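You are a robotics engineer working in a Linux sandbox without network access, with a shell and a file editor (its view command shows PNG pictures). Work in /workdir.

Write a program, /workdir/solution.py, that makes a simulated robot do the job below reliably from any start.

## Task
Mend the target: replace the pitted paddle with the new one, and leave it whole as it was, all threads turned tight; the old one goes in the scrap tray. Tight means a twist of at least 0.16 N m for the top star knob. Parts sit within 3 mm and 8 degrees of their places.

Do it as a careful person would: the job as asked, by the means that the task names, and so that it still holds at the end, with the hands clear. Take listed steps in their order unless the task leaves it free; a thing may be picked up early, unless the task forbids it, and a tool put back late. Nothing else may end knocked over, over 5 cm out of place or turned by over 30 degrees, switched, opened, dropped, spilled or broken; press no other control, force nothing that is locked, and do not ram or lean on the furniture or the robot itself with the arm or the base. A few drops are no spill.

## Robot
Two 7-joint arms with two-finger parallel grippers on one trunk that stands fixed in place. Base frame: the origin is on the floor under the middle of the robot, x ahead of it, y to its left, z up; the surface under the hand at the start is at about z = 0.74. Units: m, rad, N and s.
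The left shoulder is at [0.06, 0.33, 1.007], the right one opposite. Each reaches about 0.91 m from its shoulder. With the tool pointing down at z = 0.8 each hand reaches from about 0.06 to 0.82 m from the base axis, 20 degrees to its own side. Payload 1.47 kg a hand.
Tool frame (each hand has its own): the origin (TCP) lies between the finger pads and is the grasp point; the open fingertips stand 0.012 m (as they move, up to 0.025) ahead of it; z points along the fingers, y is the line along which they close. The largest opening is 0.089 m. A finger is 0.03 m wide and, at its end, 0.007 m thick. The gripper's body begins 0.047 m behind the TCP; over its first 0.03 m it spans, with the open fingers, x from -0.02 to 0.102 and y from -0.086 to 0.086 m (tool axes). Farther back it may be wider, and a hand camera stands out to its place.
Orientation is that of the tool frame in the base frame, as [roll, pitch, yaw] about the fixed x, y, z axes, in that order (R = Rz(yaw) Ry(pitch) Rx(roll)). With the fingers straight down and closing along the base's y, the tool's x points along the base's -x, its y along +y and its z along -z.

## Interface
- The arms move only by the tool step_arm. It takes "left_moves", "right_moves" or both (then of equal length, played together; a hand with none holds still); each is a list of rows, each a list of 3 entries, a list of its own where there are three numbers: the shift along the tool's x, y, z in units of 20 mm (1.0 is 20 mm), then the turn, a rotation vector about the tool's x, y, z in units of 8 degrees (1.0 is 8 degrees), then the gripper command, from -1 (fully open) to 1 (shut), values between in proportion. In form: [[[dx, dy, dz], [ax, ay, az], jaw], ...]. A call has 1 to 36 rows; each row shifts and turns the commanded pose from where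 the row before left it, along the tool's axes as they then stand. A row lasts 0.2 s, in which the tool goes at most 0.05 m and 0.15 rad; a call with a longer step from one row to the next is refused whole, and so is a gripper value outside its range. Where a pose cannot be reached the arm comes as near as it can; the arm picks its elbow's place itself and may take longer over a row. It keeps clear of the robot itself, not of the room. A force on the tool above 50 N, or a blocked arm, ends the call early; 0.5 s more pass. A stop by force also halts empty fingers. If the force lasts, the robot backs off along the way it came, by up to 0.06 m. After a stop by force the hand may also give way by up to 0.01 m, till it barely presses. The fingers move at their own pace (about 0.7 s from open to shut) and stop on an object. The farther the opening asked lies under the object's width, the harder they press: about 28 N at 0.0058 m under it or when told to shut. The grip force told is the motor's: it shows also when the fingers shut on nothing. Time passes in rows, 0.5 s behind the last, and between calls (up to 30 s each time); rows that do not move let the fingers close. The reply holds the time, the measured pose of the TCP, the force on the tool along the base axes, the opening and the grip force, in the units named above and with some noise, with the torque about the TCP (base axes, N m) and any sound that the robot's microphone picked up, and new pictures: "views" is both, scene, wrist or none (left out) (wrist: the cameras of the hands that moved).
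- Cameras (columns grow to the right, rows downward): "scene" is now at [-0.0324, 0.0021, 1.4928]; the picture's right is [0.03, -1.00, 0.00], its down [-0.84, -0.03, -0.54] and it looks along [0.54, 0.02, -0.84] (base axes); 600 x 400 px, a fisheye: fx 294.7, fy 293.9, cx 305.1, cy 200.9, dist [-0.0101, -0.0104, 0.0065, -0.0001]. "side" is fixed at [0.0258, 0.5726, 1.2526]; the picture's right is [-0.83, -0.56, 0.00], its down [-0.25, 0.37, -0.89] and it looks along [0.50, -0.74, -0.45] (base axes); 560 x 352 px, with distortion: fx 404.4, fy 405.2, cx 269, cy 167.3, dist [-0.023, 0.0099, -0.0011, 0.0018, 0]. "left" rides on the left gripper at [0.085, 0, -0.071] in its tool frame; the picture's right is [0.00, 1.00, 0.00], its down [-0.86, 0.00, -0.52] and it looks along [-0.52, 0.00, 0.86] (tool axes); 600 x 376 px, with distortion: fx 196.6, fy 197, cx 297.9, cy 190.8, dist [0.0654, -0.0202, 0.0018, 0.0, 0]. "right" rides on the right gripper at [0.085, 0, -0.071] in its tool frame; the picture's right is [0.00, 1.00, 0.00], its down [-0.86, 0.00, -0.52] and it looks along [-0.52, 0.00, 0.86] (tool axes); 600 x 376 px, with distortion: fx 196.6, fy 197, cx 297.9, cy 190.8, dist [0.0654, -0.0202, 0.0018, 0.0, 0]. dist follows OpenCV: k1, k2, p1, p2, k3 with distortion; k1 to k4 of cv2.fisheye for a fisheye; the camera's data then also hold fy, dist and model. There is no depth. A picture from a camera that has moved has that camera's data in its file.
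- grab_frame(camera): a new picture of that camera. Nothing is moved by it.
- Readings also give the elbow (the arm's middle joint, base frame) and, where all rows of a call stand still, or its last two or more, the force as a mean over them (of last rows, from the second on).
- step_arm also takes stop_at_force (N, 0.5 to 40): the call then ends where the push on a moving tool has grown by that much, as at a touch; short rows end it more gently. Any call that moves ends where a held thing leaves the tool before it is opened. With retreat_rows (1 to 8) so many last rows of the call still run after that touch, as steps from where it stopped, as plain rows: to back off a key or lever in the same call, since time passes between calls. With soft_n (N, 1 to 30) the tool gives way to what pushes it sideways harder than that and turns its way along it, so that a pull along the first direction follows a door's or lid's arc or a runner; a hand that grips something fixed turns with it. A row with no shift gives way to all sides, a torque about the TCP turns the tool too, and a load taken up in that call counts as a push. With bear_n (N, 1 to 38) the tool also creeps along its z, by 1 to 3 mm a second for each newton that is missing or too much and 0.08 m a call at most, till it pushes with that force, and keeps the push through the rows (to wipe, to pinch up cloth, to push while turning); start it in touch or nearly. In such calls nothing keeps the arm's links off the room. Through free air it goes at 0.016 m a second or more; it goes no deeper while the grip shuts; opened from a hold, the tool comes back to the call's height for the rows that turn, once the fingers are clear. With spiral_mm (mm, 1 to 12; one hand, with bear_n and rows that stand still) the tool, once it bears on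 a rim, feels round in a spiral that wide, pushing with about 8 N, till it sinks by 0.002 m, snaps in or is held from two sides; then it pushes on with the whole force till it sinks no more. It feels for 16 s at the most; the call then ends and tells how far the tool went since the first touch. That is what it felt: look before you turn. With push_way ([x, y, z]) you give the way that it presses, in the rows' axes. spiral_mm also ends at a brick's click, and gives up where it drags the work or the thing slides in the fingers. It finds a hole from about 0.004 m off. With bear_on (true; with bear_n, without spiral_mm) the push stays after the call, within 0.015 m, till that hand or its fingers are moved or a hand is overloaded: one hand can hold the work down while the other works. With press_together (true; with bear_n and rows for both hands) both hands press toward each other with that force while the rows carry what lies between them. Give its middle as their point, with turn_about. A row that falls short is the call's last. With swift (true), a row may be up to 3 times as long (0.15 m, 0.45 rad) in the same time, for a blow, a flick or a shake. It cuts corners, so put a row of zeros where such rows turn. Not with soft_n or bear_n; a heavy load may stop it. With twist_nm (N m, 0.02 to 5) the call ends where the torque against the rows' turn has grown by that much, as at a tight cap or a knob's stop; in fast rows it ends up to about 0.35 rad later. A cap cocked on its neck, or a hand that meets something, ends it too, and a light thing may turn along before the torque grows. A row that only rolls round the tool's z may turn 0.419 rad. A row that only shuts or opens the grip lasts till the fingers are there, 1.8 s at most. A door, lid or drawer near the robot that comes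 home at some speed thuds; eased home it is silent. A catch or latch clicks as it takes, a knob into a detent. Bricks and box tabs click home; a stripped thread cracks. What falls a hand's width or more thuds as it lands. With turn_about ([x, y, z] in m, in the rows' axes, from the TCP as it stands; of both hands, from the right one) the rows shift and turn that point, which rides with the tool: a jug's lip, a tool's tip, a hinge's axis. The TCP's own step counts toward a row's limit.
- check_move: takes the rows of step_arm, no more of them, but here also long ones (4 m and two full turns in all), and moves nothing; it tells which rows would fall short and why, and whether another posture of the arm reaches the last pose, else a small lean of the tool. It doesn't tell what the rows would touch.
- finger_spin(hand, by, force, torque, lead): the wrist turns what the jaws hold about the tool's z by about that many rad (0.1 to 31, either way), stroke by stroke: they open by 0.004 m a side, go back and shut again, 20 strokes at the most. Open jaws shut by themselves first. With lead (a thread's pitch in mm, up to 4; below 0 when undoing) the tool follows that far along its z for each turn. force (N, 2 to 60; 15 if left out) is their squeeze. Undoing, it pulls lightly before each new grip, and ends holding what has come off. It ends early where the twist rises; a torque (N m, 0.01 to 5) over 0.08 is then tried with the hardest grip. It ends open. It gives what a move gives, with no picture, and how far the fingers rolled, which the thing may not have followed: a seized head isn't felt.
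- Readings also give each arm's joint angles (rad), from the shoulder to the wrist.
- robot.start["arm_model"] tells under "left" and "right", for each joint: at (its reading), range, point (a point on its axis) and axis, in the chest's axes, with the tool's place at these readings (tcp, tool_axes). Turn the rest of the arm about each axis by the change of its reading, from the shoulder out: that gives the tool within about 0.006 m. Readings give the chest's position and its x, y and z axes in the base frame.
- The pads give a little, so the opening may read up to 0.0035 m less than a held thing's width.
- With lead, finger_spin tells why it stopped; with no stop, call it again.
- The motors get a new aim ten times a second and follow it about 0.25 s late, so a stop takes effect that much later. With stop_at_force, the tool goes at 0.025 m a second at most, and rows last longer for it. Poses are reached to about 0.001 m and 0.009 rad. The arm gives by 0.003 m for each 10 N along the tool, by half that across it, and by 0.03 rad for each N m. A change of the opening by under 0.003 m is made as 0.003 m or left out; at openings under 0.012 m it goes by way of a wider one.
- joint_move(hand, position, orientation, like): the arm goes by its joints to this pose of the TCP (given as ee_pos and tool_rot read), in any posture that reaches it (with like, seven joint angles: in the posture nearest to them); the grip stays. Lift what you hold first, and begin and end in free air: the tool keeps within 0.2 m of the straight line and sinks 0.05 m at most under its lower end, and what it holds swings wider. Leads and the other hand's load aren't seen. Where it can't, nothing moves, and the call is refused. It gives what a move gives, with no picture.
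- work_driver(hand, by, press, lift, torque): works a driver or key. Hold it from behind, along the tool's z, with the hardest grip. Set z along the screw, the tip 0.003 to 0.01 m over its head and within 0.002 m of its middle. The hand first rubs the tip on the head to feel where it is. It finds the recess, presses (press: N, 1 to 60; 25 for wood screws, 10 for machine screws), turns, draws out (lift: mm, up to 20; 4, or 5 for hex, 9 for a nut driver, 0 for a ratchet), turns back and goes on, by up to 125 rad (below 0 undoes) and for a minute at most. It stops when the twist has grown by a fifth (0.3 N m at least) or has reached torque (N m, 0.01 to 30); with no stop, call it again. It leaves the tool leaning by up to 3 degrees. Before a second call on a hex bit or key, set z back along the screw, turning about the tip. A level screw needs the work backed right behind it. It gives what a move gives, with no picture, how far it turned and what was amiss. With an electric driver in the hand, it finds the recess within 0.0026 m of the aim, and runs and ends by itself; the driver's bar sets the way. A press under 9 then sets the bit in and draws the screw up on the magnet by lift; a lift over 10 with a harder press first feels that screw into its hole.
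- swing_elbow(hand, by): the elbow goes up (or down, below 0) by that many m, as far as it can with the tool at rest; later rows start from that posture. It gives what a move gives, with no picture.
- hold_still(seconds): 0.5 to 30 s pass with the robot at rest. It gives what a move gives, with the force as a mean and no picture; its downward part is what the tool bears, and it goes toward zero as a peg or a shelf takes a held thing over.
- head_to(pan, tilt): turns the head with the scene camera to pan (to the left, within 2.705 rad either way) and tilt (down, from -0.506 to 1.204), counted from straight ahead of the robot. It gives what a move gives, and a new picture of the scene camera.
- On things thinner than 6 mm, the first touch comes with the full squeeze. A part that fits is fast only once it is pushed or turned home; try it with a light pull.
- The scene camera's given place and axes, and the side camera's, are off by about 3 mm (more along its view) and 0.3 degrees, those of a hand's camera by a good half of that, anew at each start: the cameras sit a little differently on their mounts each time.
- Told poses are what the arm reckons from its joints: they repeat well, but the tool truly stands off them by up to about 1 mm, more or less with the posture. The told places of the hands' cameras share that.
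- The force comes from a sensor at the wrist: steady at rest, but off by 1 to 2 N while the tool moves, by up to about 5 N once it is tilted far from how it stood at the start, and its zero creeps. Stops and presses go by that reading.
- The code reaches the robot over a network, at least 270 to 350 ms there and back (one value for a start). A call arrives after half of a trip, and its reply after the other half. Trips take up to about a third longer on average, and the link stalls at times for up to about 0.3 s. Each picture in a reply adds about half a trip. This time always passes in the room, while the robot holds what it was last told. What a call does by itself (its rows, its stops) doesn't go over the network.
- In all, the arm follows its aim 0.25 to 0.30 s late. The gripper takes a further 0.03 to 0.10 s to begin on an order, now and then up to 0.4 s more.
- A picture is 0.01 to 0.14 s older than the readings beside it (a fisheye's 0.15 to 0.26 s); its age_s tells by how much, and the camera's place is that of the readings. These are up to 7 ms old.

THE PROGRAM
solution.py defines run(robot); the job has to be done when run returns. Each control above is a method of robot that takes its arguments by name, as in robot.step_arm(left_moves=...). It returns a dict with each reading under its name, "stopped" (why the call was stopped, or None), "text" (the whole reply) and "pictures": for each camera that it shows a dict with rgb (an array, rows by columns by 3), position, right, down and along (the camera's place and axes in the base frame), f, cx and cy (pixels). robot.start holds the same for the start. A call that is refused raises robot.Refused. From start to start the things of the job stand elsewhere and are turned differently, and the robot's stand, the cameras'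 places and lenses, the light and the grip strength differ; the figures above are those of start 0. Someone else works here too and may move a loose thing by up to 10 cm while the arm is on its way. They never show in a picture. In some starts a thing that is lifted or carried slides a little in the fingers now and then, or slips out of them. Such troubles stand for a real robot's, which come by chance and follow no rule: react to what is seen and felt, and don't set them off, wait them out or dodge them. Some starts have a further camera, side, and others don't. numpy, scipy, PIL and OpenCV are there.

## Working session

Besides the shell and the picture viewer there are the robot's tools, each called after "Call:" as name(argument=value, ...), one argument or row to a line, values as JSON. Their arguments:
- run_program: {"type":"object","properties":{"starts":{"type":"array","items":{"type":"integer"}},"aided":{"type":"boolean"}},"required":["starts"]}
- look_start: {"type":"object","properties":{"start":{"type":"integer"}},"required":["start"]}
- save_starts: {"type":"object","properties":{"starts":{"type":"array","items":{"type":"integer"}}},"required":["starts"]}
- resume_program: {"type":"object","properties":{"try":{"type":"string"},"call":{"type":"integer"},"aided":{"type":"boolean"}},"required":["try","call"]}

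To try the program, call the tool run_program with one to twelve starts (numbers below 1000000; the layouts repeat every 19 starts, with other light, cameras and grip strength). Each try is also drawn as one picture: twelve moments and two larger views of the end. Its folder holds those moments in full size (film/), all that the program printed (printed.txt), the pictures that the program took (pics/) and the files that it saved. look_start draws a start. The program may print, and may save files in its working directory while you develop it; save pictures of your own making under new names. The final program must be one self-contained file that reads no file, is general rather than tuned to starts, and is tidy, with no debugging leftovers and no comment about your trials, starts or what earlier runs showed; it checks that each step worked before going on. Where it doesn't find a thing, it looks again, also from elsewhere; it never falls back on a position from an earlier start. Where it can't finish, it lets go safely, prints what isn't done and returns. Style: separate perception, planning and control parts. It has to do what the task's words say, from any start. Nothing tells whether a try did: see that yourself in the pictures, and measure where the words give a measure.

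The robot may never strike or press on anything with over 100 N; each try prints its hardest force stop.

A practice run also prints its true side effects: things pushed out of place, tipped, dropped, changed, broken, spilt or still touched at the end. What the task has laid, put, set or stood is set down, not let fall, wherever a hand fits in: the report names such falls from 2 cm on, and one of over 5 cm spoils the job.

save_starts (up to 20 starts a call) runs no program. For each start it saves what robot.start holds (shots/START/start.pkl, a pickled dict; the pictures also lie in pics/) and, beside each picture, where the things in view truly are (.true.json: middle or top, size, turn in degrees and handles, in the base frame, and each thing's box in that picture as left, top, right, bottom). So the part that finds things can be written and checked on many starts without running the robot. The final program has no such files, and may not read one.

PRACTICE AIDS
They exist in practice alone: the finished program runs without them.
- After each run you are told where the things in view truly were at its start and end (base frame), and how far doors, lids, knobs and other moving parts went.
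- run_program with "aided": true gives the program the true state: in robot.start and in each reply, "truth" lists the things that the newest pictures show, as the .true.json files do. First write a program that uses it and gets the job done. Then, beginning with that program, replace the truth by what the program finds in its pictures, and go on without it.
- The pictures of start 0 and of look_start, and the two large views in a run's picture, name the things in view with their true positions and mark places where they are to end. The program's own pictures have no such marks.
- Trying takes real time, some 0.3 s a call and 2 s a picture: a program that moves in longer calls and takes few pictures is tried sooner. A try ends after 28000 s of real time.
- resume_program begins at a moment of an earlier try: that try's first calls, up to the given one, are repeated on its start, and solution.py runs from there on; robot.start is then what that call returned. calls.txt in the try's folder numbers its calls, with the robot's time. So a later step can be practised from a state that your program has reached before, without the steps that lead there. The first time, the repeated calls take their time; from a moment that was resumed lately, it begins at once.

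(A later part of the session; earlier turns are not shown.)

```bash
cd /workdir; cat src/10_geometry.py src/20_models.py src/30_views.py
```

```text
import functools
import itertools

import cv2
import numpy as np
from scipy import ndimage
from scipy.spatial import KDTree
from scipy.spatial.transform import Rotation

# ============================================================================
# Geometry: poses are 4 x 4 matrices, lengths are metres, angles are degrees
# ============================================================================

X, Y, Z = np.eye(3)


def shift(x=0.0, y=0.0, z=0.0):
    pose = np.eye(4)
    pose[:3, 3] = x, y, z
    return pose


def turn(axis, degrees=1.0):
    pose = np.eye(4)
    pose[:3, :3] = Rotation.from_rotvec(np.radians(degrees) * np.asarray(axis, float)).as_matrix()
    return pose


def twist(values):
    """A small motion, given as three shifts and a rotation vector."""
    return shift(*values[:3]) @ turn(values[3:])


def untwist(pose):
    return np.r_[pose[:3, 3], Rotation.from_matrix(pose[:3, :3]).as_rotvec(degrees=True)]


def inv(pose):
    return np.linalg.inv(pose)


def carry(pose, points):
    return np.asarray(points, float) @ pose[:3, :3].T + pose[:3, 3]


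def unit(vectors):
    return vectors / np.maximum(np.linalg.norm(vectors, axis=-1, keepdims=True), 1e-12)


def wrap(degrees):
    return (degrees + 180.0) % 360.0 - 180.0


def heading(pose):
    """The compass direction of a pose's x axis."""
    return np.degrees(np.arctan2(pose[1, 0], pose[0, 0]))


def tilt(pose):
    """The angle between a pose's z axis and the vertical."""
    return np.degrees(np.arccos(np.clip(pose[2, 2], -1.0, 1.0)))


def level(x, y, z, yaw=0.0):
    return shift(x, y, z) @ turn(Z, yaw)


def spun(pose, about, degrees):
    """A pose turned about the upright axis through a point."""
    return level(*about, degrees) @ shift(*-np.asarray(about)) @ pose


def gap(a, b):
    """Distance and angle between two poses."""
    step = untwist(inv(a) @ b)
    return np.linalg.norm(step[:3]), np.linalg.norm(step[3:])


def blend(a, b, share):
    pose = a @ turn(untwist(inv(a) @ b)[3:], share)
    pose[:3, 3] = a[:3, 3] + share * (b[:3, 3] - a[:3, 3])
    return pose


class Prism:
    """A convex polygon drawn out along z, of one material (its tint)."""

    FACES = 34

    def __init__(self, polygon, low, high, tint, place=np.eye(4)):
        count = len(polygon)
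        below = np.c_[polygon, np.full(count, low)]
        above = np.c_[polygon, np.full(count, high)]
        sides = unit(np.cross(np.roll(below, -1, 0) - below, Z))
        normals = np.vstack([sides, Z, -Z]) @ place[:3, :3].T
        below, above = carry(place, below), carry(place, above)
        offsets = np.sum(normals * np.vstack([below, above[0], below[0]]), 1)
        spare = self.FACES - count - 2
        self.normals = np.vstack([normals, np.tile(normals[0], (spare, 1))])
        self.offsets = np.r_[offsets, np.full(spare, offsets[0])]
        side = np.arange(count)
        self.starts = np.vstack([above, below, below])
        self.ends = np.vstack([np.roll(above, -1, 0), np.roll(below, -1, 0), above])
        self.between = np.c_[np.tile(side, 3), np.r_[np.full(count, count), np.full(count, count + 1), np.roll(side, 1)]]
        self.corners = np.vstack([below, above])
        self.middle = self.corners.mean(0)
        self.tint = tint

    def skin(self, spacing):
        """Points spread over the prism's surface."""
        def run(start, end):
            return np.linspace(start, end, 2 + int(np.linalg.norm(end - start, axis=-1).max() / spacing)).reshape(-1, 3)

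        rims = [np.vstack([run(a, b) for a, b in zip(ring, np.roll(ring, -1, 0))]) for ring in np.split(self.corners, 2)]
        points = np.vstack([run(*rims)] + [run(rim, rim.mean(0)) for rim in rims])
        return points[np.unique(np.round(points / spacing * 1.5), axis=0, return_index=True)[1]]


def box(xs, ys, zs, tint, place=np.eye(4)):
    (x0, x1), (y0, y1) = sorted(xs), sorted(ys)
    return Prism(np.array([[x0, y0], [x1, y0], [x1, y1], [x0, y1]]), *zs, tint, place)


def cylinder(radius, low, high, tint, place=np.eye(4)):
    angles = np.linspace(0, 2 * np.pi, Prism.FACES - 2, endpoint=False)
    return Prism(1.003 * radius * np.c_[np.cos(angles), np.sin(angles)], low, high, tint, place)


class Shape:
    """A rigid thing made of prisms."""

    def __init__(self, prisms):
        self.prisms = prisms
        self.normals = np.array([p.normals for p in prisms])
        self.offsets = np.array([p.offsets for p in prisms])
        self.corners = np.vstack([p.corners for p in prisms])
        self.tints = np.array([p.tint for p in prisms])
        self.middle = (self.corners.min(0) + self.corners.max(0)) / 2
        self.radius = np.linalg.norm(self.corners - self.middle, axis=1).max()

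    def cast(self, eye, rays):
        """For each ray from the eye: how far it goes to the shape, and the tint that it meets."""
        slope = (rays @ self.normals.reshape(-1, 3).T).reshape(len(rays), *self.offsets.shape)
        slope[np.abs(slope) < 1e-9] = 1e-9
        reach = (self.offsets - self.normals @ eye) / slope
        enter = np.where(slope < 0, reach, -np.inf).max(2)
        leave = np.where(slope > 0, reach, np.inf).min(2)
        enter[(enter > leave) | (enter < 0)] = np.inf
        return enter.min(1), np.where(np.isfinite(enter.min(1)), self.tints[enter.argmin(1)], "")

    def distance(self, points):
        """How far points lie outside the shape, at the least."""
        return np.min([(points @ p.normals.T - p.offsets).max(1) for p in self.prisms], 0)

    def outline(self, eye, spacing):
        """Points on the outlines of the prisms as the eye sees them, with outward directions and tints."""
        points, outward, tints = [], [], []
        for prism in self.prisms:
            facing = (prism.normals @ eye > prism.offsets)[prism.between]
            rim = facing[:, 0] != facing[:, 1]
            if not rim.any():
                continue
            start, run = prism.starts[rim], prism.ends[rim] - prism.starts[rim]
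            sight = start + run / 2 - eye
            across = np.cross(run, unit(sight))
            length = np.linalg.norm(across, axis=1) / np.linalg.norm(sight, axis=1)
            total = np.cumsum(length)
            at = np.arange(spacing / 2, total[-1], spacing)
            edge = np.searchsorted(total, at)
            spots = start[edge] + run[edge] * (1 - (total[edge] - at) / length[edge])[:, None]
            across = unit(across[edge])
            points.append(spots)
            outward.append(across * np.sign(np.sum(across * (spots - prism.middle), 1))[:, None])
            tints += [prism.tint] * len(at)
        return np.vstack(points), np.vstack(outward), np.array(tints, dtype=self.tints.dtype)



class Body:
    """A shape at a pose in the base frame."""

    def __init__(self, shape, pose):
        self.shape, self.pose = shape, pose

    @property
    def place(self):
        return self.pose[:3, 3]

    @property
    def middle(self):
        return carry(self.pose, self.shape.middle)

    def distance(self, points):
        result = np.linalg.norm(points - self.middle, axis=1) - self.shape.radius
        near = result < 0.05
        if near.any():
            result[near] = self.shape.distance(carry(inv(self.pose), points[near]))
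        return result


# ============================================================================
# Models: the sizes of the things and of the hand
# ============================================================================

TABLE = 0.74
HUB_RADIUS, HUB_HALF, BORE_RADIUS = 0.010, 0.013, 0.005
DISC_AT, DISC_RADIUS, PLATE_HALF, ARM_HALF = 0.068, 0.0222, 0.0015, 0.006
SLEEVE_RADIUS, SLEEVE_HALF = 0.009, 0.011
KNOB_RADIUS, KNOB_HALF, BOSS_RADIUS = 0.0168, 0.014, 0.009
POST_TOP, THREAD_PITCH, THREAD_LEAD_IN, THREAD_TURNS = 0.172, 0.00125, 0.004, 6.0
TRAY_HALF, TRAY_RIM, TRAY_FLOOR = (0.078, 0.094), 0.030, 0.004

OPEN, PALM = 0.0888, 0.047
DOWN = turn(Y, 180)


def both(size):
    return -size, size


def tube(radius, half, tint):
    return [cylinder(radius, *both(half), tint), cylinder(BORE_RADIUS, *both(half + 0.00005), "bore")]


class Kind:
    """A sort of thing: its shape, the coloured mark to look for, the ways it can lie, and the turn that repeats it.

    A part that goes on the post has its origin in the middle of its bore, which runs along z. It is 2 * half long
    and girth wide where it is gripped."""

    def __init__(self, prisms, mark, rests, period=360, half=0.0, girth=0.0, reversible=False):
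        self.shape, self.mark = Shape(prisms), Shape(mark)
        self.rests = [shift(z=TABLE) @ rest for rest in rests]
        self.period, self.half, self.girth, self.reversible = period, half, girth, reversible


def paddle_kind(tint):
    blade = [box((HUB_RADIUS - 0.001, DISC_AT - DISC_RADIUS + 0.002), both(PLATE_HALF), both(ARM_HALF), tint),
             cylinder(DISC_RADIUS, *both(PLATE_HALF), tint, shift(DISC_AT) @ turn(X, 90))]
    rests = shift(z=0.014) @ turn(Y, -7), shift(z=HUB_RADIUS) @ turn(Y, 3) @ turn(X, 90)
    return Kind(tube(HUB_RADIUS, HUB_HALF, "steel") + blade, blade,
                [shift(z=raised) @ rest for raised in (0, 0.012) for rest in rests], 360, HUB_HALF, 2 * HUB_RADIUS, True)


def sleeve_kind():
    prisms = tube(SLEEVE_RADIUS, SLEEVE_HALF, "brass")
    rests = shift(z=SLEEVE_HALF), shift(z=SLEEVE_RADIUS) @ turn(Y, 90)
    return Kind(prisms, prisms[:1], rests, 180, SLEEVE_HALF, 2 * SLEEVE_RADIUS, True)


def knob_kind():
    top = KNOB_HALF - 0.0012
    prisms = [cylinder(BOSS_RADIUS, -KNOB_HALF, 0, "black"), cylinder(0.0142, 0, top, "black")]
    prisms += [cylinder(0.005, 0, top, "black", turn(Z, 30 + 60 * i) @ shift(KNOB_RADIUS - 0.005)) for i in range(6)]
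    rests = shift(z=KNOB_HALF), shift(z=KNOB_HALF) @ turn(Y, 180), shift(z=0.016) @ turn(Y, 90)
    return Kind(prisms, prisms, rests, 360, KNOB_HALF, 2 * KNOB_RADIUS)


def stand_kind():
    base = box(both(0.075), both(0.060), (0, 0.010), "black")
    return Kind([base, cylinder(0.009, 0.010, 0.036, "black"), cylinder(0.004, 0.036, POST_TOP, "steel")],
                [base], [np.eye(4)])


def block_kind():
    plate = box(both(0.055), both(0.105), (0, 0.014), "wood")
    pegs = [cylinder(radius, 0.014, top, "wood", shift(-0.035, y))
            for y in (-0.075, 0.0, 0.075) for radius, top in ((0.009, 0.025), (0.0045, 0.050))]
    return Kind([plate] + pegs, [plate], [np.eye(4)], 180)


def tray_kind():
    x, y = TRAY_HALF
    walls = [box((side * (x - 0.003), side * x), both(y), (0, TRAY_RIM), "red") for side in (-1, 1)]
    walls += [box(both(x), (side * (y - 0.003), side * y), (0, TRAY_RIM), "red") for side in (-1, 1)]
    return Kind(walls + [box(both(x), both(y), (0, TRAY_FLOOR), "red")],
                [box(both(x), both(y), (0, TRAY_RIM), "red")], [np.eye(4)], 180)


KINDS = {"stand": stand_kind(), "block": block_kind(), "tray": tray_kind(), "knob": knob_kind(),
         "white paddle": paddle_kind("white"), "yellow paddle": paddle_kind("yellow"),
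         "pitted paddle": paddle_kind("orange"), "new paddle": paddle_kind("orange"),
         "lower sleeve": sleeve_kind(), "upper sleeve": sleeve_kind()}

# Where each part sits on the stand, from the bottom up.
SEATS = {"white paddle": shift(z=0.049), "lower sleeve": shift(z=0.073), "pitted paddle": level(0, 0, 0.097, 180),
         "upper sleeve": shift(z=0.121), "yellow paddle": shift(z=0.145), "knob": shift(z=0.174)}
AS_FOUND = tuple(SEATS)
AS_MENDED = tuple(name.replace("pitted", "new") for name in SEATS)
SEATS["new paddle"] = SEATS["pitted paddle"]


def is_paddle(name):
    return name.endswith("paddle")


def tip_reach(width):
    """How far the fingertips stand ahead of the tool's origin; they swing on a parallel linkage."""
    return np.sqrt(0.055 ** 2 - (width / 2 - 0.009) ** 2) - 0.0297


@functools.lru_cache(maxsize=None)
def hand_shape(width):
    """The two fingers, then the palm, the wrist and the camera's bracket, drawn out backwards."""
    tip, half = tip_reach(width), width / 2
    finger = np.array([[half, tip], [half, tip - 0.075], [half + 0.042, tip - 0.075], [half + 0.007, tip]])
    upright = turn(Z, 90) @ turn(X, 90)
    return Shape([Prism(finger, *both(0.015), "hand", turn(Z, side) @ upright) for side in (0, 180)] + [
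        box(both(0.021), both(half + 0.042), (-0.2, -PALM), "hand"),
        cylinder(0.045, -0.2, -0.077, "hand"),
        box((0.03, 0.103), both(0.035), (-0.2, -PALM), "hand")])


@functools.lru_cache(maxsize=None)
def hand_skin(width):
    prisms = hand_shape(width).prisms
    return np.vstack([p.skin(0.004) for p in prisms[:2]] + [p.skin(0.012) for p in prisms[2:]])


# ============================================================================
# Perception: pictures and their colours
# ============================================================================

# Hue, its tolerance, and the least saturation of each coloured material.
HUES = {"red": (0.5, 5, 0.40), "orange": (17, 5, 0.42), "wood": (31.5, 4, 0.25),
        "brass": (40, 5, 0.45), "yellow": (46.5, 4, 0.45)}


def ramp(values, zero, one):
    return np.clip((values - zero) / (one - zero), 0.0, 1.0)


def sample(image, pixels):
    """Bilinear samples of an image at an array of pixels."""
    flat = np.asarray(pixels, np.float32).reshape(-1, 2)
    count = len(flat)
    flat = np.vstack([flat, np.zeros((-count % 1024 or 1024, 2), np.float32)]).reshape(-1, 1024, 2)
    values = cv2.remap(image, flat, None, cv2.INTER_LINEAR)
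    return values.reshape(-1, *image.shape[2:])[:count].reshape(*pixels.shape[:-1], *image.shape[2:])


def without_cast(rgb):
    """The picture balanced so that its commonest light colour is grey."""
    colours = rgb[::4, ::4].reshape(-1, 3)
    logs = np.log(colours[(colours.mean(1) > 50) & (colours.max(1) < 250)] + 4.0)
    chroma, cast = logs - logs.mean(1, keepdims=True), np.zeros(3)
    for width in (0.15, 0.1, 0.06, 0.04):
        weights = np.exp(-0.5 * np.sum((chroma - cast) ** 2, 1) / width ** 2) + 1e-12
        cast = weights @ chroma / weights.sum()
    return (rgb / np.exp(cast)).astype(np.float32)


def first_hit(bodies, eye, points):
    """Range and tint of what the eye meets first on its way through each point."""
    ranges, tints = np.full(len(points), np.inf), np.full(len(points), "", dtype="U8")
    for body in bodies:
        back = inv(body.pose)
        origin = carry(back, eye)
        rays = unit(carry(back, points) - origin)
        near = np.linalg.norm(np.cross(rays, body.shape.middle - origin), axis=1) < body.shape.radius
        if near.any():
            reach, tint = body.shape.cast(origin, rays[near])
            closer = reach < ranges[near]
            index = np.flatnonzero(near)[closer]
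            ranges[index], tints[index] = reach[closer], tint[closer]
    return ranges, tints


def camera_pose(picture):
    pose = shift(*picture["position"])
    axes = np.column_stack([picture[key] for key in ("right", "down", "along")])
    pose[:3, :3] = Rotation.from_matrix(axes).as_matrix()
    return pose


class View:
    """One picture from a hand's camera; mount is how the camera truly sits against its told place."""

    def __init__(self, picture, mount, hand):
        self.rgb = without_cast(np.asarray(picture["rgb"], np.float32))
        self.told = camera_pose(picture)
        self.pose = self.told @ mount
        self.focal = np.array([picture["f"], picture.get("fy", picture["f"])])
        self.centre = np.array([picture["cx"], picture["cy"]])
        self.dist = np.r_[np.asarray(picture.get("dist", []), float), np.zeros(5)]
        self.hands, self.likenesses = [hand], {}
        self.rgb *= 128 / self.table_brightness()
        self.smooth = cv2.GaussianBlur(np.dstack([self.rgb, 400 * (self.rgb.mean(2) / 255) ** 2]), (0, 0), 0.6)

    @property
    def eye(self):
        return self.pose[:3, 3]

    def stretch(self, r):
        """How much the lens scales a ray that runs r off its axis for each unit along it."""
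        k = self.dist
        return 1 + r * r * (k[0] + r * r * (k[1] + r * r * k[4]))

    def project(self, points):
        """Pixels of points in the base frame; points that the camera cannot see land far outside."""
        local = carry(inv(self.pose), points)
        depth = np.maximum(local[..., 2], 1e-6)
        x, y = local[..., 0] / depth, local[..., 1] / depth
        r = np.clip(np.hypot(x, y), 1e-9, 100)
        scale, (p, q) = self.stretch(r), self.dist[2:4]
        u = x * scale + 2 * p * x * y + q * (r * r + 2 * x * x)
        v = y * scale + 2 * q * x * y + p * (r * r + 2 * y * y)
        return np.where((r < 1.75)[..., None], np.stack([u, v], -1) * self.focal + self.centre, -1000.0)

    def inside(self, pixels, margin=2):
        rows, columns = self.rgb.shape[:2]
        return np.all((pixels > margin) & (pixels < np.array([columns, rows]) - 1 - margin), -1)

    def table_brightness(self):
        pixels = self.project(np.mgrid[0.25:0.65:0.01, -0.5:0.3:0.01, TABLE:TABLE:1j].reshape(3, -1).T)
        colours = sample(self.rgb, pixels[self.inside(pixels)])
        grey = colours.mean(1)[np.ptp(colours, axis=1) < 0.15 * colours.mean(1)]
        if len(grey) < 30:
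            grey = self.rgb.mean(2)
        return np.median(grey[grey > 0.6 * np.percentile(grey, 80)])

    def likeness(self, tint):
        """For each pixel, from 0 to 1, how much it looks like that material."""
        if tint not in self.likenesses:
            self.likenesses[tint] = self.classify(tint)
        return self.likenesses[tint]

    def classify(self, tint):
        rgb = self.smooth[..., :3]
        red, green, blue = np.moveaxis(rgb, 2, 0)
        value = rgb.max(2) / 128
        saturation = np.ptp(rgb, axis=2) / (rgb.max(2) + 8)
        if tint == "black":
            return ramp(value, 0.68, 0.55) * ramp(saturation, 0.3, 0.2)
        if tint == "table":
            steepness = ndimage.gaussian_gradient_magnitude(value, 1.0)
            return (ramp(value, 0.55, 0.65) * ramp(value, 1.55, 1.4) * ramp(saturation, 0.17, 0.11)
                    * ramp(steepness, 0.03, 0.018))
        hue, tolerance, least = HUES[tint]
        off = np.abs(np.degrees(np.arctan2(3 ** 0.5 * (green - blue), 2 * red - green - blue)) - hue)
        return ramp(off, 1.6 * tolerance, tolerance) * ramp(saturation, 0.6 * least, least)

    def clear_of(self, bodies):
        """1 where the picture shows neither the hand nor one of the bodies, else 0."""
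        rows, columns = self.rgb.shape[:2]
        flat = (np.mgrid[1:rows:3, 1:columns:3][::-1].transpose(1, 2, 0) - self.centre) / self.focal
        radii = np.linspace(1e-6, 1.75, 100)
        seen = np.linalg.norm(flat, axis=2, keepdims=True) + 1e-9
        rays = np.dstack([flat / seen * np.interp(seen, radii * self.stretch(radii), radii), np.ones_like(seen)])
        ranges, _ = first_hit(self.hands + list(bodies), self.eye, carry(self.pose, rays.reshape(-1, 3)))
        clear = np.isinf(ranges).reshape(seen.shape[:2]).astype(np.float32)
        return cv2.erode(cv2.resize(clear, (columns, rows), interpolation=cv2.INTER_NEAREST), np.ones((7, 7)))
```

```bash
cd /workdir; cat src/35_fit.py src/40_search.py src/45_scene.py
```

```text
# ============================================================================
# Perception: shapes fitted to the edges in the pictures
# ============================================================================

# For each tint, the mix of red, green, blue and linear brightness in which it stands out from what is around it.
CONTRAST = {"orange": (1, -1, 0, 0), "red": (1, -1, 0, 0), "yellow": (0.3, 0.7, -1, 0), "brass": (0.7, 0.3, -1, 0),
            "wood": (1, 0, -1, 0), "black": (0, 0, 0, -1), "bore": (0, 0, 0, -1),
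            "steel": (0.33, 0.34, 0.33, 0), "white": (0.33, 0.34, 0.33, 0)}
AGAINST = {("orange", "red"): (0, 1, -1, 0)}
EITHER_WAY = ("steel", "white")
NUDGES = np.array([1e-4] * 3 + [0.02] * 3)


class Edges:
    """The visible outline of one body in one view, and where the picture shows it."""

    def __init__(self, view, body, others, span):
        eye, pixel = view.eye, 1.0 / view.focal[0]
        local, outward, tint = body.shape.outline(carry(inv(body.pose), eye), 2.0 * pixel)
        points, outward = carry(body.pose, local), outward @ body.pose[:3, :3].T
        distance = np.linalg.norm(points - eye, axis=1)
        step = outward * (distance * pixel)[:, None]
        keep = view.inside(view.project(points), span + 2)
        tint, points, distance, step = (a[keep] for a in (tint, points, distance, step))
        bodies = [body] + others + view.hands
        _, inner = first_hit(bodies, eye, points - 0.3 * step)
        behind, outer = first_hit(bodies, eye, points + 1.2 * step)
        front, _ = first_hit(bodies, eye, points)
        keep = (inner == tint) & (outer != tint) & (behind > distance - 0.004) & (front > distance - 0.004)
        self.points, self.tint, step = points[keep], tint[keep], step[keep]
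        self.mix = np.array([AGAINST.get(pair, CONTRAST[pair[0]]) for pair in zip(self.tint, outer[keep])])
        pixels = view.project(self.points)
        along = view.project(self.points + np.cross(step, unit(self.points - eye))) - pixels
        self.normal = unit(along[:, ::-1] * (1, -1))
        self.normal *= np.sign(np.sum(self.normal * (view.project(self.points + step) - pixels), 1))[:, None]
        self.view, self.pixels, self.span = view, pixels, span
        self.offset, self.strength = self.search() if len(pixels) else (np.zeros(0), np.zeros(0))

    def search(self):
        """The nearest clear edge along each normal, and how strong it is."""
        at = np.arange(-np.ceil(self.span) - 1.0, np.ceil(self.span) + 1.01, 0.5)
        line = self.pixels[:, None] + at[:, None] * self.normal[:, None]
        side = (self.normal[:, ::-1] * (1, -1))[:, None]
        colours = sum(sample(self.view.smooth, line + k * side) for k in (-0.8, 0.0, 0.8)) / 3
        profile = np.einsum("nkc,nc->nk", colours, self.mix)
        slope, at = profile[:, :-2] - profile[:, 2:], at[2:-2]
        slope = np.where(np.isin(self.tint, EITHER_WAY)[:, None], np.abs(slope), slope)
        left, middle, right = slope[:, :-2], slope[:, 1:-1], slope[:, 2:]
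        peaks = np.where((middle >= left) & (middle > right), middle, 0.0)
        best = np.argmax(peaks * np.exp(-0.5 * (at / (0.7 * self.span)) ** 2), 1)
        rows = np.arange(len(best))
        a, b, c = left[rows, best], middle[rows, best], right[rows, best]
        fine = np.clip(0.25 * (a - c) / np.minimum(a - 2 * b + c, -1e-6), -0.25, 0.25)
        return at[best] + fine, np.maximum(peaks[rows, best], 0.0)

    @property
    def trust(self):
        return np.where(np.isin(self.tint, EITHER_WAY), 0.25, 1.0)

    @property
    def weight(self):
        clear = self.strength ** 2 / (self.strength ** 2 + 6.0 ** 2)
        return self.trust * clear / (1 + (self.offset / max(0.35 * self.span, 0.5)) ** 2)

    def slopes(self, frame):
        """How the outline's pixels move along their normals as the body moves along and about a frame's axes."""
        moved = [carry(frame @ twist(nudge) @ inv(frame), self.points) for nudge in np.diag(NUDGES)]
        return np.sum((self.view.project(np.array(moved)) - self.pixels) * self.normal, 2).T / NUDGES


class Guess(Body):
    """A body whose pose is uncertain by so many millimetres and degrees, along and about the given axes."""

    def __init__(self, shape, pose, spread, axes=np.eye(4)):
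        super().__init__(shape, pose)
        self.first, self.frame = pose, axes.copy()
        self.frame[:3, 3] = pose[:3, 3]
        self.spread = np.array(spread, float) * [1e-3, 1e-3, 1e-3, 1, 1, 1]
        self.moved = np.zeros(6)

    def move(self, step):
        self.moved += step
        self.pose = self.frame @ twist(self.moved) @ inv(self.frame) @ self.first


def fit(views, guesses, others=(), spans=(6, 4, 3, 2, 1.5, 1.5), mount=None):
    """Moves the guesses till their outlines lie on the views' edges.

    With mount, a guess of the camera's place on its hand, the views' cameras are moved along with it."""
    unknowns = list(guesses) + ([mount] if mount else [])
    stiffness = np.concatenate([guess.spread for guess in unknowns]) ** -2.0
    for span in spans:
        matrix, pull = np.diag(stiffness), -stiffness * np.concatenate([guess.moved for guess in unknowns])
        for view in views:
            for index, guess in enumerate(guesses):
                edges = Edges(view, guess, [g for g in guesses if g is not guess] + list(others), span)
                slopes = np.zeros((len(edges.offset), len(stiffness)))
                slopes[:, 6 * index:6 * index + 6] = edges.slopes(shift(*guess.place - guess.frame[:3, 3]) @ guess.frame)
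                if mount:
                    slopes[:, -6:] = -edges.slopes(view.pose)
                matrix += slopes.T @ (slopes * edges.weight[:, None])
                pull += slopes.T @ (edges.offset * edges.weight)
        for guess, step in zip(unknowns, np.linalg.solve(matrix, pull).reshape(-1, 6)):
            guess.move(step)
        for view in views if mount else ():
            view.pose = view.told @ mount.pose


def agreement(views, body, others=()):
    """The share of a body's visible outline that lies on clear edges in the views, and how long that outline is."""
    edges = [Edges(view, body, list(others), 2.5) for view in views]
    matched = sum(e.trust @ (ramp(e.strength, 1.5, 4.0) * ramp(np.abs(e.offset), 1.8, 0.9)) for e in edges)
    length = sum(e.trust.sum() for e in edges)
    return matched / max(length, 8.0), length


def colour_match(views, body, mark, others):
    """How much of a body's coloured mark, where it is in sight, has its colour in the views."""
    tint, shades = mark.tints[0], []
    points = carry(body.pose, np.vstack([p.middle + 0.7 * (p.skin(mark.radius / 6) - p.middle) for p in mark.prisms]))
    for view in views:
        pixels = view.project(points)
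        own, seen = first_hit([body], view.eye, points)
        front, _ = first_hit(list(others) + view.hands, view.eye, points)
        shades += sample(view.likeness(tint), pixels[view.inside(pixels) & (seen == tint) & (own < front)]).tolist()
    return np.mean(shades) if shades else 0.0


# ============================================================================
# Perception: the search for things on the table
# ============================================================================

WORK_AREA = (0.12, 0.86), (-0.72, 0.40)


class Plan:
    """A grid over a part of the table, onto which the views are projected."""

    def __init__(self, views, known, area=WORK_AREA, cell=0.003):
        self.views, self.cell = views, cell
        self.clear = [view.clear_of(known) for view in views]
        self.corner = np.array([area[0][0], area[1][0]])
        self.grid = np.dstack(np.meshgrid(*(np.arange(*span, cell) for span in area), indexing="ij"))

    def at(self, height):
        return np.dstack([self.grid, np.full(self.grid.shape[:2], height)])

    def layers(self, tint, heights):
        """For each height, how well all the views that see a cell agree that it is of that tint."""
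        images = [np.dstack([view.likeness(tint), clear]) for view, clear in zip(self.views, self.clear)]
        result = {}
        for height in heights:
            points = self.at(height)
            total, count = 0.0, 0.0
            for view, image in zip(self.views, images):
                likeness, clear = np.moveaxis(sample(image, view.project(points)), 2, 0)
                total, count = total + clear * np.log(0.08 + 0.92 * likeness), count + clear
            needed = min(len(self.views), 2) - 0.5
            result[height] = np.where(count > needed, np.exp(total / np.maximum(count, 0.5)), 0.08).astype(np.float32)
        return result

    def cells(self, points):
        cells = np.round((np.asarray(points)[..., :2] - self.corner) / self.cell).astype(int)
        return tuple(np.moveaxis(np.clip(cells, 0, np.array(self.grid.shape[:2]) - 1), -1, 0))

    def search(self, marks, rests, period, count):
        """The likeliest poses, best first, of a thing that lies in one of its rests; marks are its coloured parts."""
        probes = [[probe for mark in marks for probe in self.probes(mark, rest)] for rest in rests]
        border = int(max(np.abs(point[:2]).max() for each in probes for _, point, _ in each) * 1.5 / self.cell) + 1
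        layers = {}
        for tint in {tint for tint, _, _ in probes[0]}:
            heights = {point[2] for each in probes for other, point, _ in each if other == tint}
            layers[tint] = {h: np.pad(layer, border) for h, layer in self.layers(tint, heights).items()}
        rows, columns = self.grid.shape[:2]
        found = []
        for rest, each in zip(rests, probes):
            for yaw in np.arange(0, period, 10):
                score, spin = np.zeros((rows, columns), np.float32), turn(Z, yaw)[:2, :2]
                for tint, point, weight in each:
                    i, j = np.round(spin @ point[:2] / self.cell).astype(int) + border
                    score += weight * layers[tint][point[2]][i:i + rows, j:j + columns]
                best = np.unravel_index(score.argmax(), score.shape)
                found.append((score[best] / len(marks), level(*self.grid[best], 0, yaw) @ rest))
        poses = []
        for score, pose in sorted(found, key=lambda entry: -entry[0]):
            if score > 0.1 and all(gap(pose, other)[0] > 0.02 or gap(pose, other)[1] > 25 for other in poses):
                poses.append(pose)
        return poses[:count]

    @staticmethod
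    def probes(mark, rest):
        """Tint, place and weight of points within a mark, which count for it, and beside it, which count against."""
        spacing = mark.shape.radius / 8
        within = np.vstack([p.middle + 0.9 * (p.skin(spacing) - p.middle) for p in mark.shape.prisms])
        within = carry(rest @ mark.pose, within)
        ring = (0.005 + 0.4 * spacing) * np.array([turn(Z, a)[:3, 0] for a in range(0, 360, 45)])
        beside = (within[:, None] + ring).reshape(-1, 3)
        apart, _ = KDTree(within[:, :2]).query(beside[:, :2])
        beside = beside[apart > 0.85 * np.linalg.norm(ring[0])]
        probes = []
        for points, weight in ((within, 1.0), (beside, -0.7)):
            points = points[np.random.default_rng(0).permutation(len(points))[:50]]
            points[:, 2] = np.round(points[:, 2] / 0.005) * 0.005
            probes += [(mark.shape.tints[0], point, weight / len(points)) for point in points]
        return probes


class Clutter(Plan):
    """The low things without a model that stand round a place: where no view shows the table behind."""

    HEIGHT = 0.02

    def __init__(self, views, known, middle):
        super().__init__(views, known, [(value - 0.1, value + 0.1) for value in middle[:2]], 0.001)
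        images = [np.dstack([view.likeness("table") * clear, clear]) for view, clear in zip(views, self.clear)]
        covered = True
        for share in (0.1, 0.75):
            points = self.at(TABLE + share * self.HEIGHT)
            seen = np.max([sample(image, view.project(points)) for view, image in zip(views, images)], 0)
            covered &= (seen[..., 0] < 0.3) & (seen[..., 1] > 0.5)
        covered = ndimage.binary_opening(covered, iterations=3)
        covered = ndimage.binary_fill_holes(ndimage.binary_closing(covered, np.ones((9, 9))))
        self.room = (ndimage.distance_transform_edt(~covered) - ndimage.distance_transform_edt(covered)) * self.cell
        if not covered.any():
            self.room[:] = 0.1

    def distance(self, points):
        return np.maximum(self.room[self.cells(points)], points[:, 2] - TABLE - self.HEIGHT)


# ============================================================================
# Perception: what is believed about the scene
# ============================================================================

FURNITURE = ("stand", "block", "tray")
BELIEVED = 0.55


class Scene:
    """Where the things are, which parts are on the post, and where the table is bare."""

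    def __init__(self):
        self.things, self.stack = {}, list(AS_FOUND)
        self.mount = np.eye(4)
        self.plan, self.bare = None, None

    def pose(self, name):
        return self.things[name].pose

    def besides(self, *names):
        return [body for name, body in self.things.items() if name not in names]

    def seat(self, name):
        return self.pose("stand") @ SEATS[name]

    def post(self, height):
        """The point on the post's axis at a height over the table."""
        return carry(self.pose("stand"), (0, 0, height))

    def riders(self, stand):
        """The parts on the post, as they would be with the stand at that pose."""
        if "stand" not in self.things:
            return {part: Body(KINDS[part].shape, stand @ SEATS[part]) for part in self.stack}
        moved = stand @ inv(self.pose("stand"))
        return {part: Body(KINDS[part].shape, moved @ self.pose(part)) for part in self.stack}

    def put(self, name, pose):
        """Records a thing's pose; what is on the post goes with the stand."""
        if name == "stand":
            self.things.update(self.riders(pose))
        elif name not in FURNITURE:
            if KINDS[name].reversible and tilt(pose) > 90:
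                pose = pose @ turn(X, 180)
            local = carry(inv(self.pose("stand")), pose[:3, 3])
            self.stack = [part for part in self.stack if part != name]
            if np.hypot(*local[:2]) < 0.005 and 0.04 < local[2] < POST_TOP + KNOB_HALF and tilt(pose) < 15:
                self.stack.append(name)
        self.things[name] = Body(KINDS[name].shape, pose)

    def around(self, name, pose):
        """The other things, as they would stand if this one were at that pose."""
        if name != "stand":
            return self.besides(name)
        return self.besides(name, *self.stack) + list(self.riders(pose).values())

    def refine(self, name, pose, views, reach=1.0):
        """A pose fitted to the views from a first guess, and how well it agrees with them."""
        if name in FURNITURE:
            spread = (4 * reach, 4 * reach, 0.2, 0.05, 0.05, 4 * reach)
        elif np.linalg.norm(pose[:2, 3] - self.post(0)[:2]) < 0.005:
            pose = level(*self.post(pose[2, 3] - TABLE), heading(pose))
            spread = (0.7, 0.7, 2 * reach, 2, 2, 5 * reach)
        else:
            spread = np.array([3, 3, 2, 3, 3, 5]) * reach
        spans = (8, 6, 4, 3, 2, 1.5, 1.5) if reach > 1 else (4, 3, 2, 1.5, 1.5)
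        results = []
        for phase in (0, 20, 40) if name == "knob" else (0,):
            guess = Guess(KINDS[name].shape, pose @ turn(Z, phase), spread)
            fit(views, [guess], self.around(name, pose), spans)
            results.append((guess.pose, self.support(name, guess.pose, views)))
        return max(results, key=lambda result: result[1])

    def support(self, name, pose, views):
        """From 0 to 1, how well the views bear out a thing at a pose, by its outline and its colour."""
        kind, others = KINDS[name], self.around(name, pose)
        body = Body(kind.shape, pose)
        return agreement(views, body, others)[0] * ramp(colour_match(views, body, kind.mark, others), 0.1, 0.45)

    def confirm(self, name, views):
        """Whether the views show a thing near where it is believed to be; if so, its pose is brought up to date."""
        for reach in (1.0, 2.5):
            pose, share = self.refine(name, self.pose(name), views, reach)
            if share > BELIEVED + 0.05 * (reach > 1):
                self.put(name, pose)
                return True
        return False

    def has_left(self, name, view):
        """Whether a view shows clearly that a thing is no longer where it was."""
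        _, length = agreement([view], self.things[name], self.besides(name))
        return length > 60 and self.refine(name, self.pose(name), [view])[1] < 0.45

    def candidates(self, name, views, area=WORK_AREA):
        """Poses at which the views' colours suggest the thing to be."""
        kind, riders = KINDS[name], self.stack if name == "stand" else []
        marks = [Body(kind.mark, np.eye(4))]
        marks += [Body(KINDS[part].mark, SEATS[part]) for part in riders if KINDS[part].mark.tints[0] in HUES]
        known = self.besides(name, "block", "tray", *riders)
        return Plan(views, known, area).search(marks, kind.rests, kind.period, 5)

    def choose(self, name, poses, views):
        """Takes the pose that fits the views best, if it fits well."""
        pose, share = max((self.refine(name, pose, views, 2.5) for pose in poses),
                          key=lambda result: result[1], default=(None, 0.0))
        if share <= BELIEVED:
            return False
        if name == "stand":
            pose = max((pose, pose @ turn(Z, 180)), key=lambda stand: self.riders_seen(stand, views))
        elif name in FURNITURE:
            other = pose @ turn(Z, 90 if name == "tray" else 180)
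            pose, _ = max((pose, share), self.refine(name, other, views, 2.5), key=lambda result: result[1])
        self.put(name, pose)
        return True

    def riders_seen(self, stand, views):
        """How well the views bear out the paddles on a stand at that pose; this tells its front from its back."""
        riders = self.riders(stand)
        guesses = [Guess(body.shape, body.pose, (1, 1, 1, 1, 2, 3)) for name, body in riders.items() if is_paddle(name)]
        fit(views, guesses, spans=(3, 2))
        return sum(agreement(views, guess, [g for g in guesses if g is not guess])[0] for guess in guesses)

    def calibrate(self, views):
        """Fits the stand and its parts together with the camera's place on the hand, from views all round them."""
        stand = Guess(KINDS["stand"].shape, self.pose("stand"), (5, 5, 0.3, 0.05, 0.05, 3))
        parts = {name: Guess(KINDS[name].shape, self.pose(name), (4, 4, 1, 1, 2, 4)) for name in self.stack}
        mount = Guess(None, self.mount, (1.5, 1.5, 2, 0.2, 0.2, 0.2))
        fit(views, [stand, *parts.values()], self.besides("stand", *parts), (8, 6, 4, 3, 2, 1.5, 1.5), mount)
        if agreement(views, stand, parts.values())[0] < 0.8:
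            return False
        self.mount = mount.pose
        self.put("stand", stand.pose)
        for name, part in parts.items():
            self.put(name, part.pose)
        return True

    def grip_on(self, name, view, tool, grip):
        """A held part's pose in the tool's frame, fitted from how it lay there before; None if it isn't seen there."""
        results = []
        for pitch, sunk in ((0, 0), (0, 0.004), (10, 0), (-10, 0), (20, 0.003), (-20, 0.003)):
            start = tool @ shift(*grip[:3, 3] + sunk * Z) @ turn(Y, pitch) @ shift(*-grip[:3, 3]) @ grip
            for phase in (0, 20, 40) if name == "knob" else (0,):
                guess = Guess(KINDS[name].shape, start @ turn(Z, phase), (2, 0.6, 3, 0.5, 3, 3), tool)
                fit([view], [guess], self.besides(name), (5, 4, 3, 2, 1.5, 1.5))
                share = agreement([view], guess, self.besides(name))[0]
                results.append((share - 0.003 * abs(pitch) - 10 * sunk, inv(tool) @ guess.pose))
            share, best = max(results, key=lambda result: result[0])
            if share > 0.75:
                break
        return best if share > 0.45 else None

    def map_table(self, views):
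        self.plan = Plan(views, self.besides("block", "tray"))
        self.bare = self.plan.layers("table", [TABLE])[TABLE] > 0.45

    def mark_clutter(self, view, held):
        """Strikes from the bare table what one more view shows to be covered."""
        pixels = view.project(self.plan.at(TABLE))
        covered = view.clear_of(self.besides("block", "tray") + [held]) * (1 - view.likeness("table"))
        self.bare &= ~ndimage.binary_opening(sample(covered, pixels) > 0.7, iterations=2)
```

```bash
cd /workdir; cat src/50_planning.py src/60_control.py
```

```text
# ============================================================================
# Planning: grasps, and places to put things
# ============================================================================

SHOULDER = np.array([0.06, -0.33])
REACH = 0.70
TRAVEL = TABLE + POST_TOP + 0.073
ROOM = 0.024


def pointing_down(place, yaw):
    return level(*place, yaw) @ DOWN


def bearing(place):
    """The compass direction of a place from the right shoulder."""
    return np.degrees(np.arctan2(*(np.asarray(place)[:2] - SHOULDER)[::-1]))


def tool_yaw(tool):
    return heading(tool @ turn(Z, 90)) - 90


def wrist_yaw(tool):
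    """The tool's yaw, counted so that it lies within the turn that the right wrist can make at that place."""
    middle = bearing(tool[:3, 3]) - 175
    return middle + wrap(tool_yaw(tool) - middle)


def within_reach(place):
    """The nearest place that the right hand reaches with ease."""
    out = np.asarray(place[:2]) - SHOULDER
    return np.r_[SHOULDER + unit(out) * np.clip(np.linalg.norm(out), 0.22, REACH - 0.04), place[2]]


def clearance(tool, opening, obstacles, table=True):
    """The least distance of the hand from the obstacles and the table."""
    points = carry(tool, hand_skin(round(opening, 3)))
    return min([body.distance(points).min() for body in obstacles] + [points[:, 2].min() - TABLE] * table)


def clutter_under(scene, tool, opening):
    """How much of the hand would come low over things that have no model, from 0 to 1."""
    points = carry(tool, hand_skin(round(opening, 3)))
    points = points[points[:, 2] < TABLE + 0.11]
    unknown = ~scene.bare[scene.plan.cells(points)]
    for body in scene.things.values():
        unknown &= body.distance(points * (1, 1, 0) + (0, 0, TABLE + 0.005)) > 0.015
    weights = np.where(points[:, 2] < TABLE + 0.022, 10.0, 1.0)
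    return unknown @ weights / max(weights.sum(), 1.0)


class Grasp:
    """The tool's pose in a part's frame, the part's width there, and the opening with which to come."""

    def __init__(self, local, girth, opening, cost):
        self.local, self.girth, self.opening, self.cost = local, girth, opening, cost

    def likeness(self, other):
        """From 0 to 1, how nearly the fingers come down in the same places."""
        distance, angle = gap(self.local, other.local)
        return np.exp(-(distance + abs(self.opening - other.opening) / 2) / 0.004 - min(angle, 180 - angle) / 15)


def grasp_family(frame, half, girth, turns, offsets):
    """Grasps from the top of a frame in the part: at several turns, offsets along the pads, depths and openings."""
    depths = ((half + 0.003, 0), (half - 0.001, 1), (0.0078, 2.5), (0.005, 5))
    for (yaw, cost), offset, (depth, shallow), (spare, tight) in itertools.product(
            turns, offsets, depths, ((0.018, 0), (0.009, 1.5))):
        local = frame @ turn(Z, yaw) @ shift(offset, 0, half - depth + tip_reach(girth)) @ DOWN
        yield Grasp(local, girth, girth + spare, cost + 300 * abs(offset) + shallow + tight)


def grasps_for(name, pose, on_post):
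    kind = KINDS[name]
    offsets = (0.0,) if on_post or name == "knob" else (0.0, -0.004, 0.004, -0.008, 0.008)
    if not is_paddle(name):
        return grasp_family(np.eye(4), kind.half, kind.girth, [(yaw, 0) for yaw in range(0, 360, 15)], offsets)
    if tilt(pose) < 45:
        askew = (0,) if on_post else (0, -10, 10, -20, 20)
        turns = [(side + yaw, cost + 0.08 * abs(yaw)) for side, cost in ((180, 0), (0, 2)) for yaw in askew]
        return grasp_family(np.eye(4), kind.half, kind.girth, turns, offsets)
    frame = turn(X, -90 if pose[2, 1] > 0 else 90)
    return grasp_family(frame, HUB_RADIUS, 2 * HUB_HALF, [(180, 0), (0, 1)], offsets)


def grip_frame(scene, name):
    """A part's pose as grasps take it: on the post it is upright on the axis, and a round part stands level."""
    pose = scene.pose(name)
    if name in scene.stack:
        return level(*scene.post(pose[2, 3] - TABLE), heading(pose))
    if not is_paddle(name) and tilt(pose) < 20:
        return level(*pose[:3, 3], heading(pose))
    return pose


def choose_grasp(scene, name, yaw, clutter, failed):
    """The best grasp that the hand has room for, unlike those that failed, or None; yaw is the hand's turn so far."""
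    pose, obstacles = grip_frame(scene, name), scene.besides(name)
    grasps = list(grasps_for(name, pose, name in scene.stack))
    for grasp in grasps:
        grasp.cost += abs(wrist_yaw(pose @ grasp.local) - yaw) / 400 + sum(6 * grasp.likeness(other) for other in failed)
    best, least = None, np.inf
    for grasp in sorted(grasps, key=lambda g: g.cost):
        if grasp.cost >= least:
            break
        tool = pose @ grasp.local
        room = clearance(tool, grasp.opening, obstacles)
        cost = grasp.cost + 1500 * max(0.0035 - room, 0) + 20 * clutter_under(scene, tool, grasp.opening)
        if clutter:
            cost += 1500 * max(0.002 - clearance(tool, grasp.opening, [clutter], table=False), 0)
        if room > 0.0008 and cost < least:
            best, least = grasp, cost
    return best


def footprint(scene, bodies):
    """The cells of the table that lie under the bodies."""
    covered = np.zeros(scene.bare.shape, np.uint8)
    for body in bodies:
        cells = np.column_stack(scene.plan.cells(carry(body.pose, body.shape.corners))[::-1])
        cv2.fillConvexPoly(covered, cv2.convexHull(cells.astype(np.int32)), 1)
    return covered > 0


def elbow_room(scene, name):
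    """For each cell of the table, the distance to the nearest thing other than the named one."""
    return ndimage.distance_transform_edt(scene.bare & ~footprint(scene, scene.besides(name))) * scene.plan.cell


def extent(name):
    """Points along a part that need room round them."""
    return [(x, 0, 0) for x in ((0, DISC_AT / 2, DISC_AT + 0.01) if is_paddle(name) else (0,))]


def resting(name, grip):
    """Of the ways in which a held part can lie on the table, the one that keeps the hand most upright."""
    kind = KINDS[name]
    rests = kind.rests[:2] if is_paddle(name) else kind.rests[:1]
    flips = (0, 180) if kind.reversible else (0,)
    return max((rest @ turn(X, flip) for rest in rests for flip in flips), key=lambda pose: tilt(pose @ inv(grip)))


def choose_spot(scene, name, grip, opening, yaw):
    """A free place near the stand to set a held part down: the part's pose there, or None."""
    room, rest = elbow_room(scene, name), resting(name, grip)
    places = scene.plan.grid[::4, ::4].reshape(-1, 2)
    out = np.linalg.norm(places - SHOULDER, axis=1)
    places = places[(room[scene.plan.cells(places)] > ROOM) & (out > 0.24) & (out < REACH - 0.03)]
    options = []
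    for turned in range(0, 360, 30):
        pose = turn(Z, turned) @ rest
        free = np.min([room[scene.plan.cells(places + spot[:2])] for spot in carry(pose, extent(name))], 0)
        from_post = places - scene.post(0)[:2]
        cost = (np.linalg.norm(from_post, axis=1) + 0.7 * np.maximum(from_post[:, 0], 0) - 6 * np.minimum(free, 0.05)
                + abs(wrist_yaw(shift(*scene.post(0)) @ pose @ inv(grip)) - yaw) / 3000)
        options += [(cost[i], shift(*places[i]) @ pose) for i in np.flatnonzero(free > ROOM)]
    for _, pose in sorted(options, key=lambda option: option[0]):
        tool = pose @ inv(grip)
        if (clearance(tool, opening, scene.besides(name), table=False) > 0.015
                and clutter_under(scene, tool, opening) < 0.15):
            return pose
    return None


def spot_is_free(scene, name, pose):
    return elbow_room(scene, name)[scene.plan.cells(carry(pose, extent(name)))].min() > ROOM - 0.006


def spot_in_tray(scene, name, grip):
    """A pose in the middle of the tray, turned so that the hand need not reach far."""
    middle = scene.things["tray"].place
    pose = level(*middle[:2], TRAY_FLOOR, bearing(middle)) @ resting(name, grip)
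    return shift(*-pose[:2, :3] @ KINDS[name].shape.middle) @ pose


# ============================================================================
# Control: one arm
# ============================================================================

class Setback(Exception):
    """A step went wrong in a way that another attempt may mend."""


class Arm:
    """Moves one hand. The aim is the pose last commanded, from which the next rows start."""

    STRIDE, SWING, ROLL = 0.045, 8.2, 23.5
    UNITS = np.array([0.02] * 3 + [8.0] * 3)
    GRAIN = np.array([0.0001] * 3 + [0.01] * 3)

    def __init__(self, robot, side):
        self.robot, self.side = robot, side
        self.read(robot.start)
        self.aim, self.opening = self.pose, OPEN
        self.lens = inv(self.pose) @ camera_pose(robot.start["pictures"][side])

    def read(self, reply):
        self.pose = shift(*reply[self.side + "_ee_pos"])
        self.pose[:3, :3] = Rotation.from_euler("xyz", reply[self.side + "_tool_rot"]).as_matrix()
        self.width = reply[self.side + "_grip_width"]
        self.force = np.array(reply[self.side + "_contact_force"])
        self.torque = reply[self.side + "_ft_torque"][2]
        self.wrist = np.degrees(reply[self.side + "_joint angles"][6])
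        self.stopped = reply.get("stopped") or ""

    @property
    def place(self):
        return self.pose[:3, 3]

    @property
    def body(self):
        return Body(hand_shape(round(self.width, 3)), self.pose)

    @property
    def yaw(self):
        """The right tool's yaw, counted through the turn that its wrist has made."""
        rough = bearing(self.place) - 175 - self.wrist
        return rough + wrap(tool_yaw(self.aim) - rough)

    def follow(self, poses, openings=None, **options):
        """Goes through the poses, one row each; tells whether the arm stopped short.

        The robot takes a row to the nearest grain, so what is left over is carried into the next row."""
        openings = openings or [self.opening] * len(poses)
        for first in range(0, len(poses), 36):
            start, end, rows = self.aim, self.aim, []
            for pose, opening in zip(poses[first:first + 36], openings[first:]):
                step = np.round(untwist(inv(end) @ pose) / self.GRAIN) * self.GRAIN
                end = end @ twist(step)
                rows.append((step / self.UNITS).reshape(2, 3).tolist() + [float(np.clip(1 - 2 * opening / OPEN, -1, 1))])
            self.read(self.robot.step_arm(**{self.side + "_moves": rows}, **options))
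            self.aim, self.opening = end, opening
            if "row's line" in self.stopped:
                way = self.aim[:3, 3] - start[:3, 3]
                self.aim = blend(start, self.aim, (self.place - start[:3, 3]) @ way / max(way @ way, 1e-12))
            elif self.stopped or "spiral_mm" in options:
                self.aim = self.pose
            elif "bear_n" in options:
                self.aim = shift(z=self.place[2] - self.aim[2, 3] - 0.0003 * options["bear_n"]) @ self.aim
            if "left the tool" in self.stopped:
                raise Setback("the part slipped out of the fingers")
            if self.stopped:
                return True
        return False

    def line(self, start, end, stride=STRIDE):
        distance, angle = gap(start, end)
        count = max(int(np.ceil(max(distance / stride, angle / self.SWING))), 1)
        return [blend(start, end, (i + 1) / count) for i in range(count)]

    def run(self, poses, openings=None):
        if self.follow(poses, openings) or gap(self.pose, poses[-1])[0] > 0.006 or gap(self.pose, poses[-1])[1] > 3:
            self.aim = self.pose
            raise Setback(f"the {self.side} arm did not get where it was sent")

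    def move(self, target, stride=STRIDE):
        self.run(self.line(self.aim, target, stride))

    def travel(self, target, opening=None):
        """Rises above everything, then crosses to the target, turning the way that the wrist allows."""
        start = shift(z=max(TRAVEL - self.aim[2, 3], 0)) @ self.aim
        poses = self.line(self.aim, start) + [start] if gap(start, self.aim)[0] > 0.003 else []
        rising = len(poses)
        first, last = self.yaw, wrist_yaw(target)
        leans = spun(start, start[:3, 3], -first), spun(target, target[:3, 3], -last)
        distance, angle = gap(*leans)
        count = max(int(np.ceil(max(distance / self.STRIDE, (angle + abs(last - first)) / self.SWING))), 1)
        for share in np.arange(1, count + 1) / count:
            lean = blend(*leans, share)
            poses.append(spun(lean, lean[:3, 3], first + share * (last - first)))
        self.run(poses, [self.opening] * rising + [self.opening if opening is None else opening] * count)

    def feel(self, target, force, stride=0.005):
        """Goes slowly toward the target; tells whether it met something on the way."""
        return self.follow(self.line(self.aim, target, stride), stop_at_force=force)

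    def trimmed(self, target):
        """A target moved sideways by as much as the hand now falls short of its aim."""
        return shift(*self.aim[:2, 3] - self.place[:2]) @ target

    def grip(self, opening):
        self.follow([self.aim], [opening])

    def holds(self, girth):
        return girth - 0.005 < self.width < girth + 0.004

    def seek_hole(self, force):
        """Bears down, feels round for the way on, and pushes as far as it goes."""
        self.follow([self.aim] * 5, bear_n=force, spiral_mm=4, push_way=(self.aim[:3, :3].T @ -Z).tolist())

    def arc(self, start, axis, degrees, step, lead=0.0):
        """Poses that turn about an upright axis, sinking by lead in each clockwise turn."""
        count = max(int(np.ceil(abs(degrees) / step)), 1)
        return [shift(z=lead * angle / 360) @ spun(start, axis, angle) for angle in np.linspace(0, degrees, count + 1)[1:]]

    def reposture(self, target, like):
        """Goes by the joints, in the posture nearest to the given one."""
        orientation = Rotation.from_matrix(target[:3, :3]).as_euler("xyz")
        self.read(self.robot.joint_move(hand=self.side, position=target[:3, 3].tolist(),
                                        orientation=orientation.tolist(), like=like))
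        self.aim = target if gap(self.pose, target)[0] < 0.003 else self.pose

    def picture(self):
        """A picture from the hand's camera, whose place also tells where the hand has come to rest."""
        picture = self.robot.grab_frame(camera=self.side)["pictures"][self.side]
        self.pose = camera_pose(picture) @ inv(self.lens)
        return picture
```

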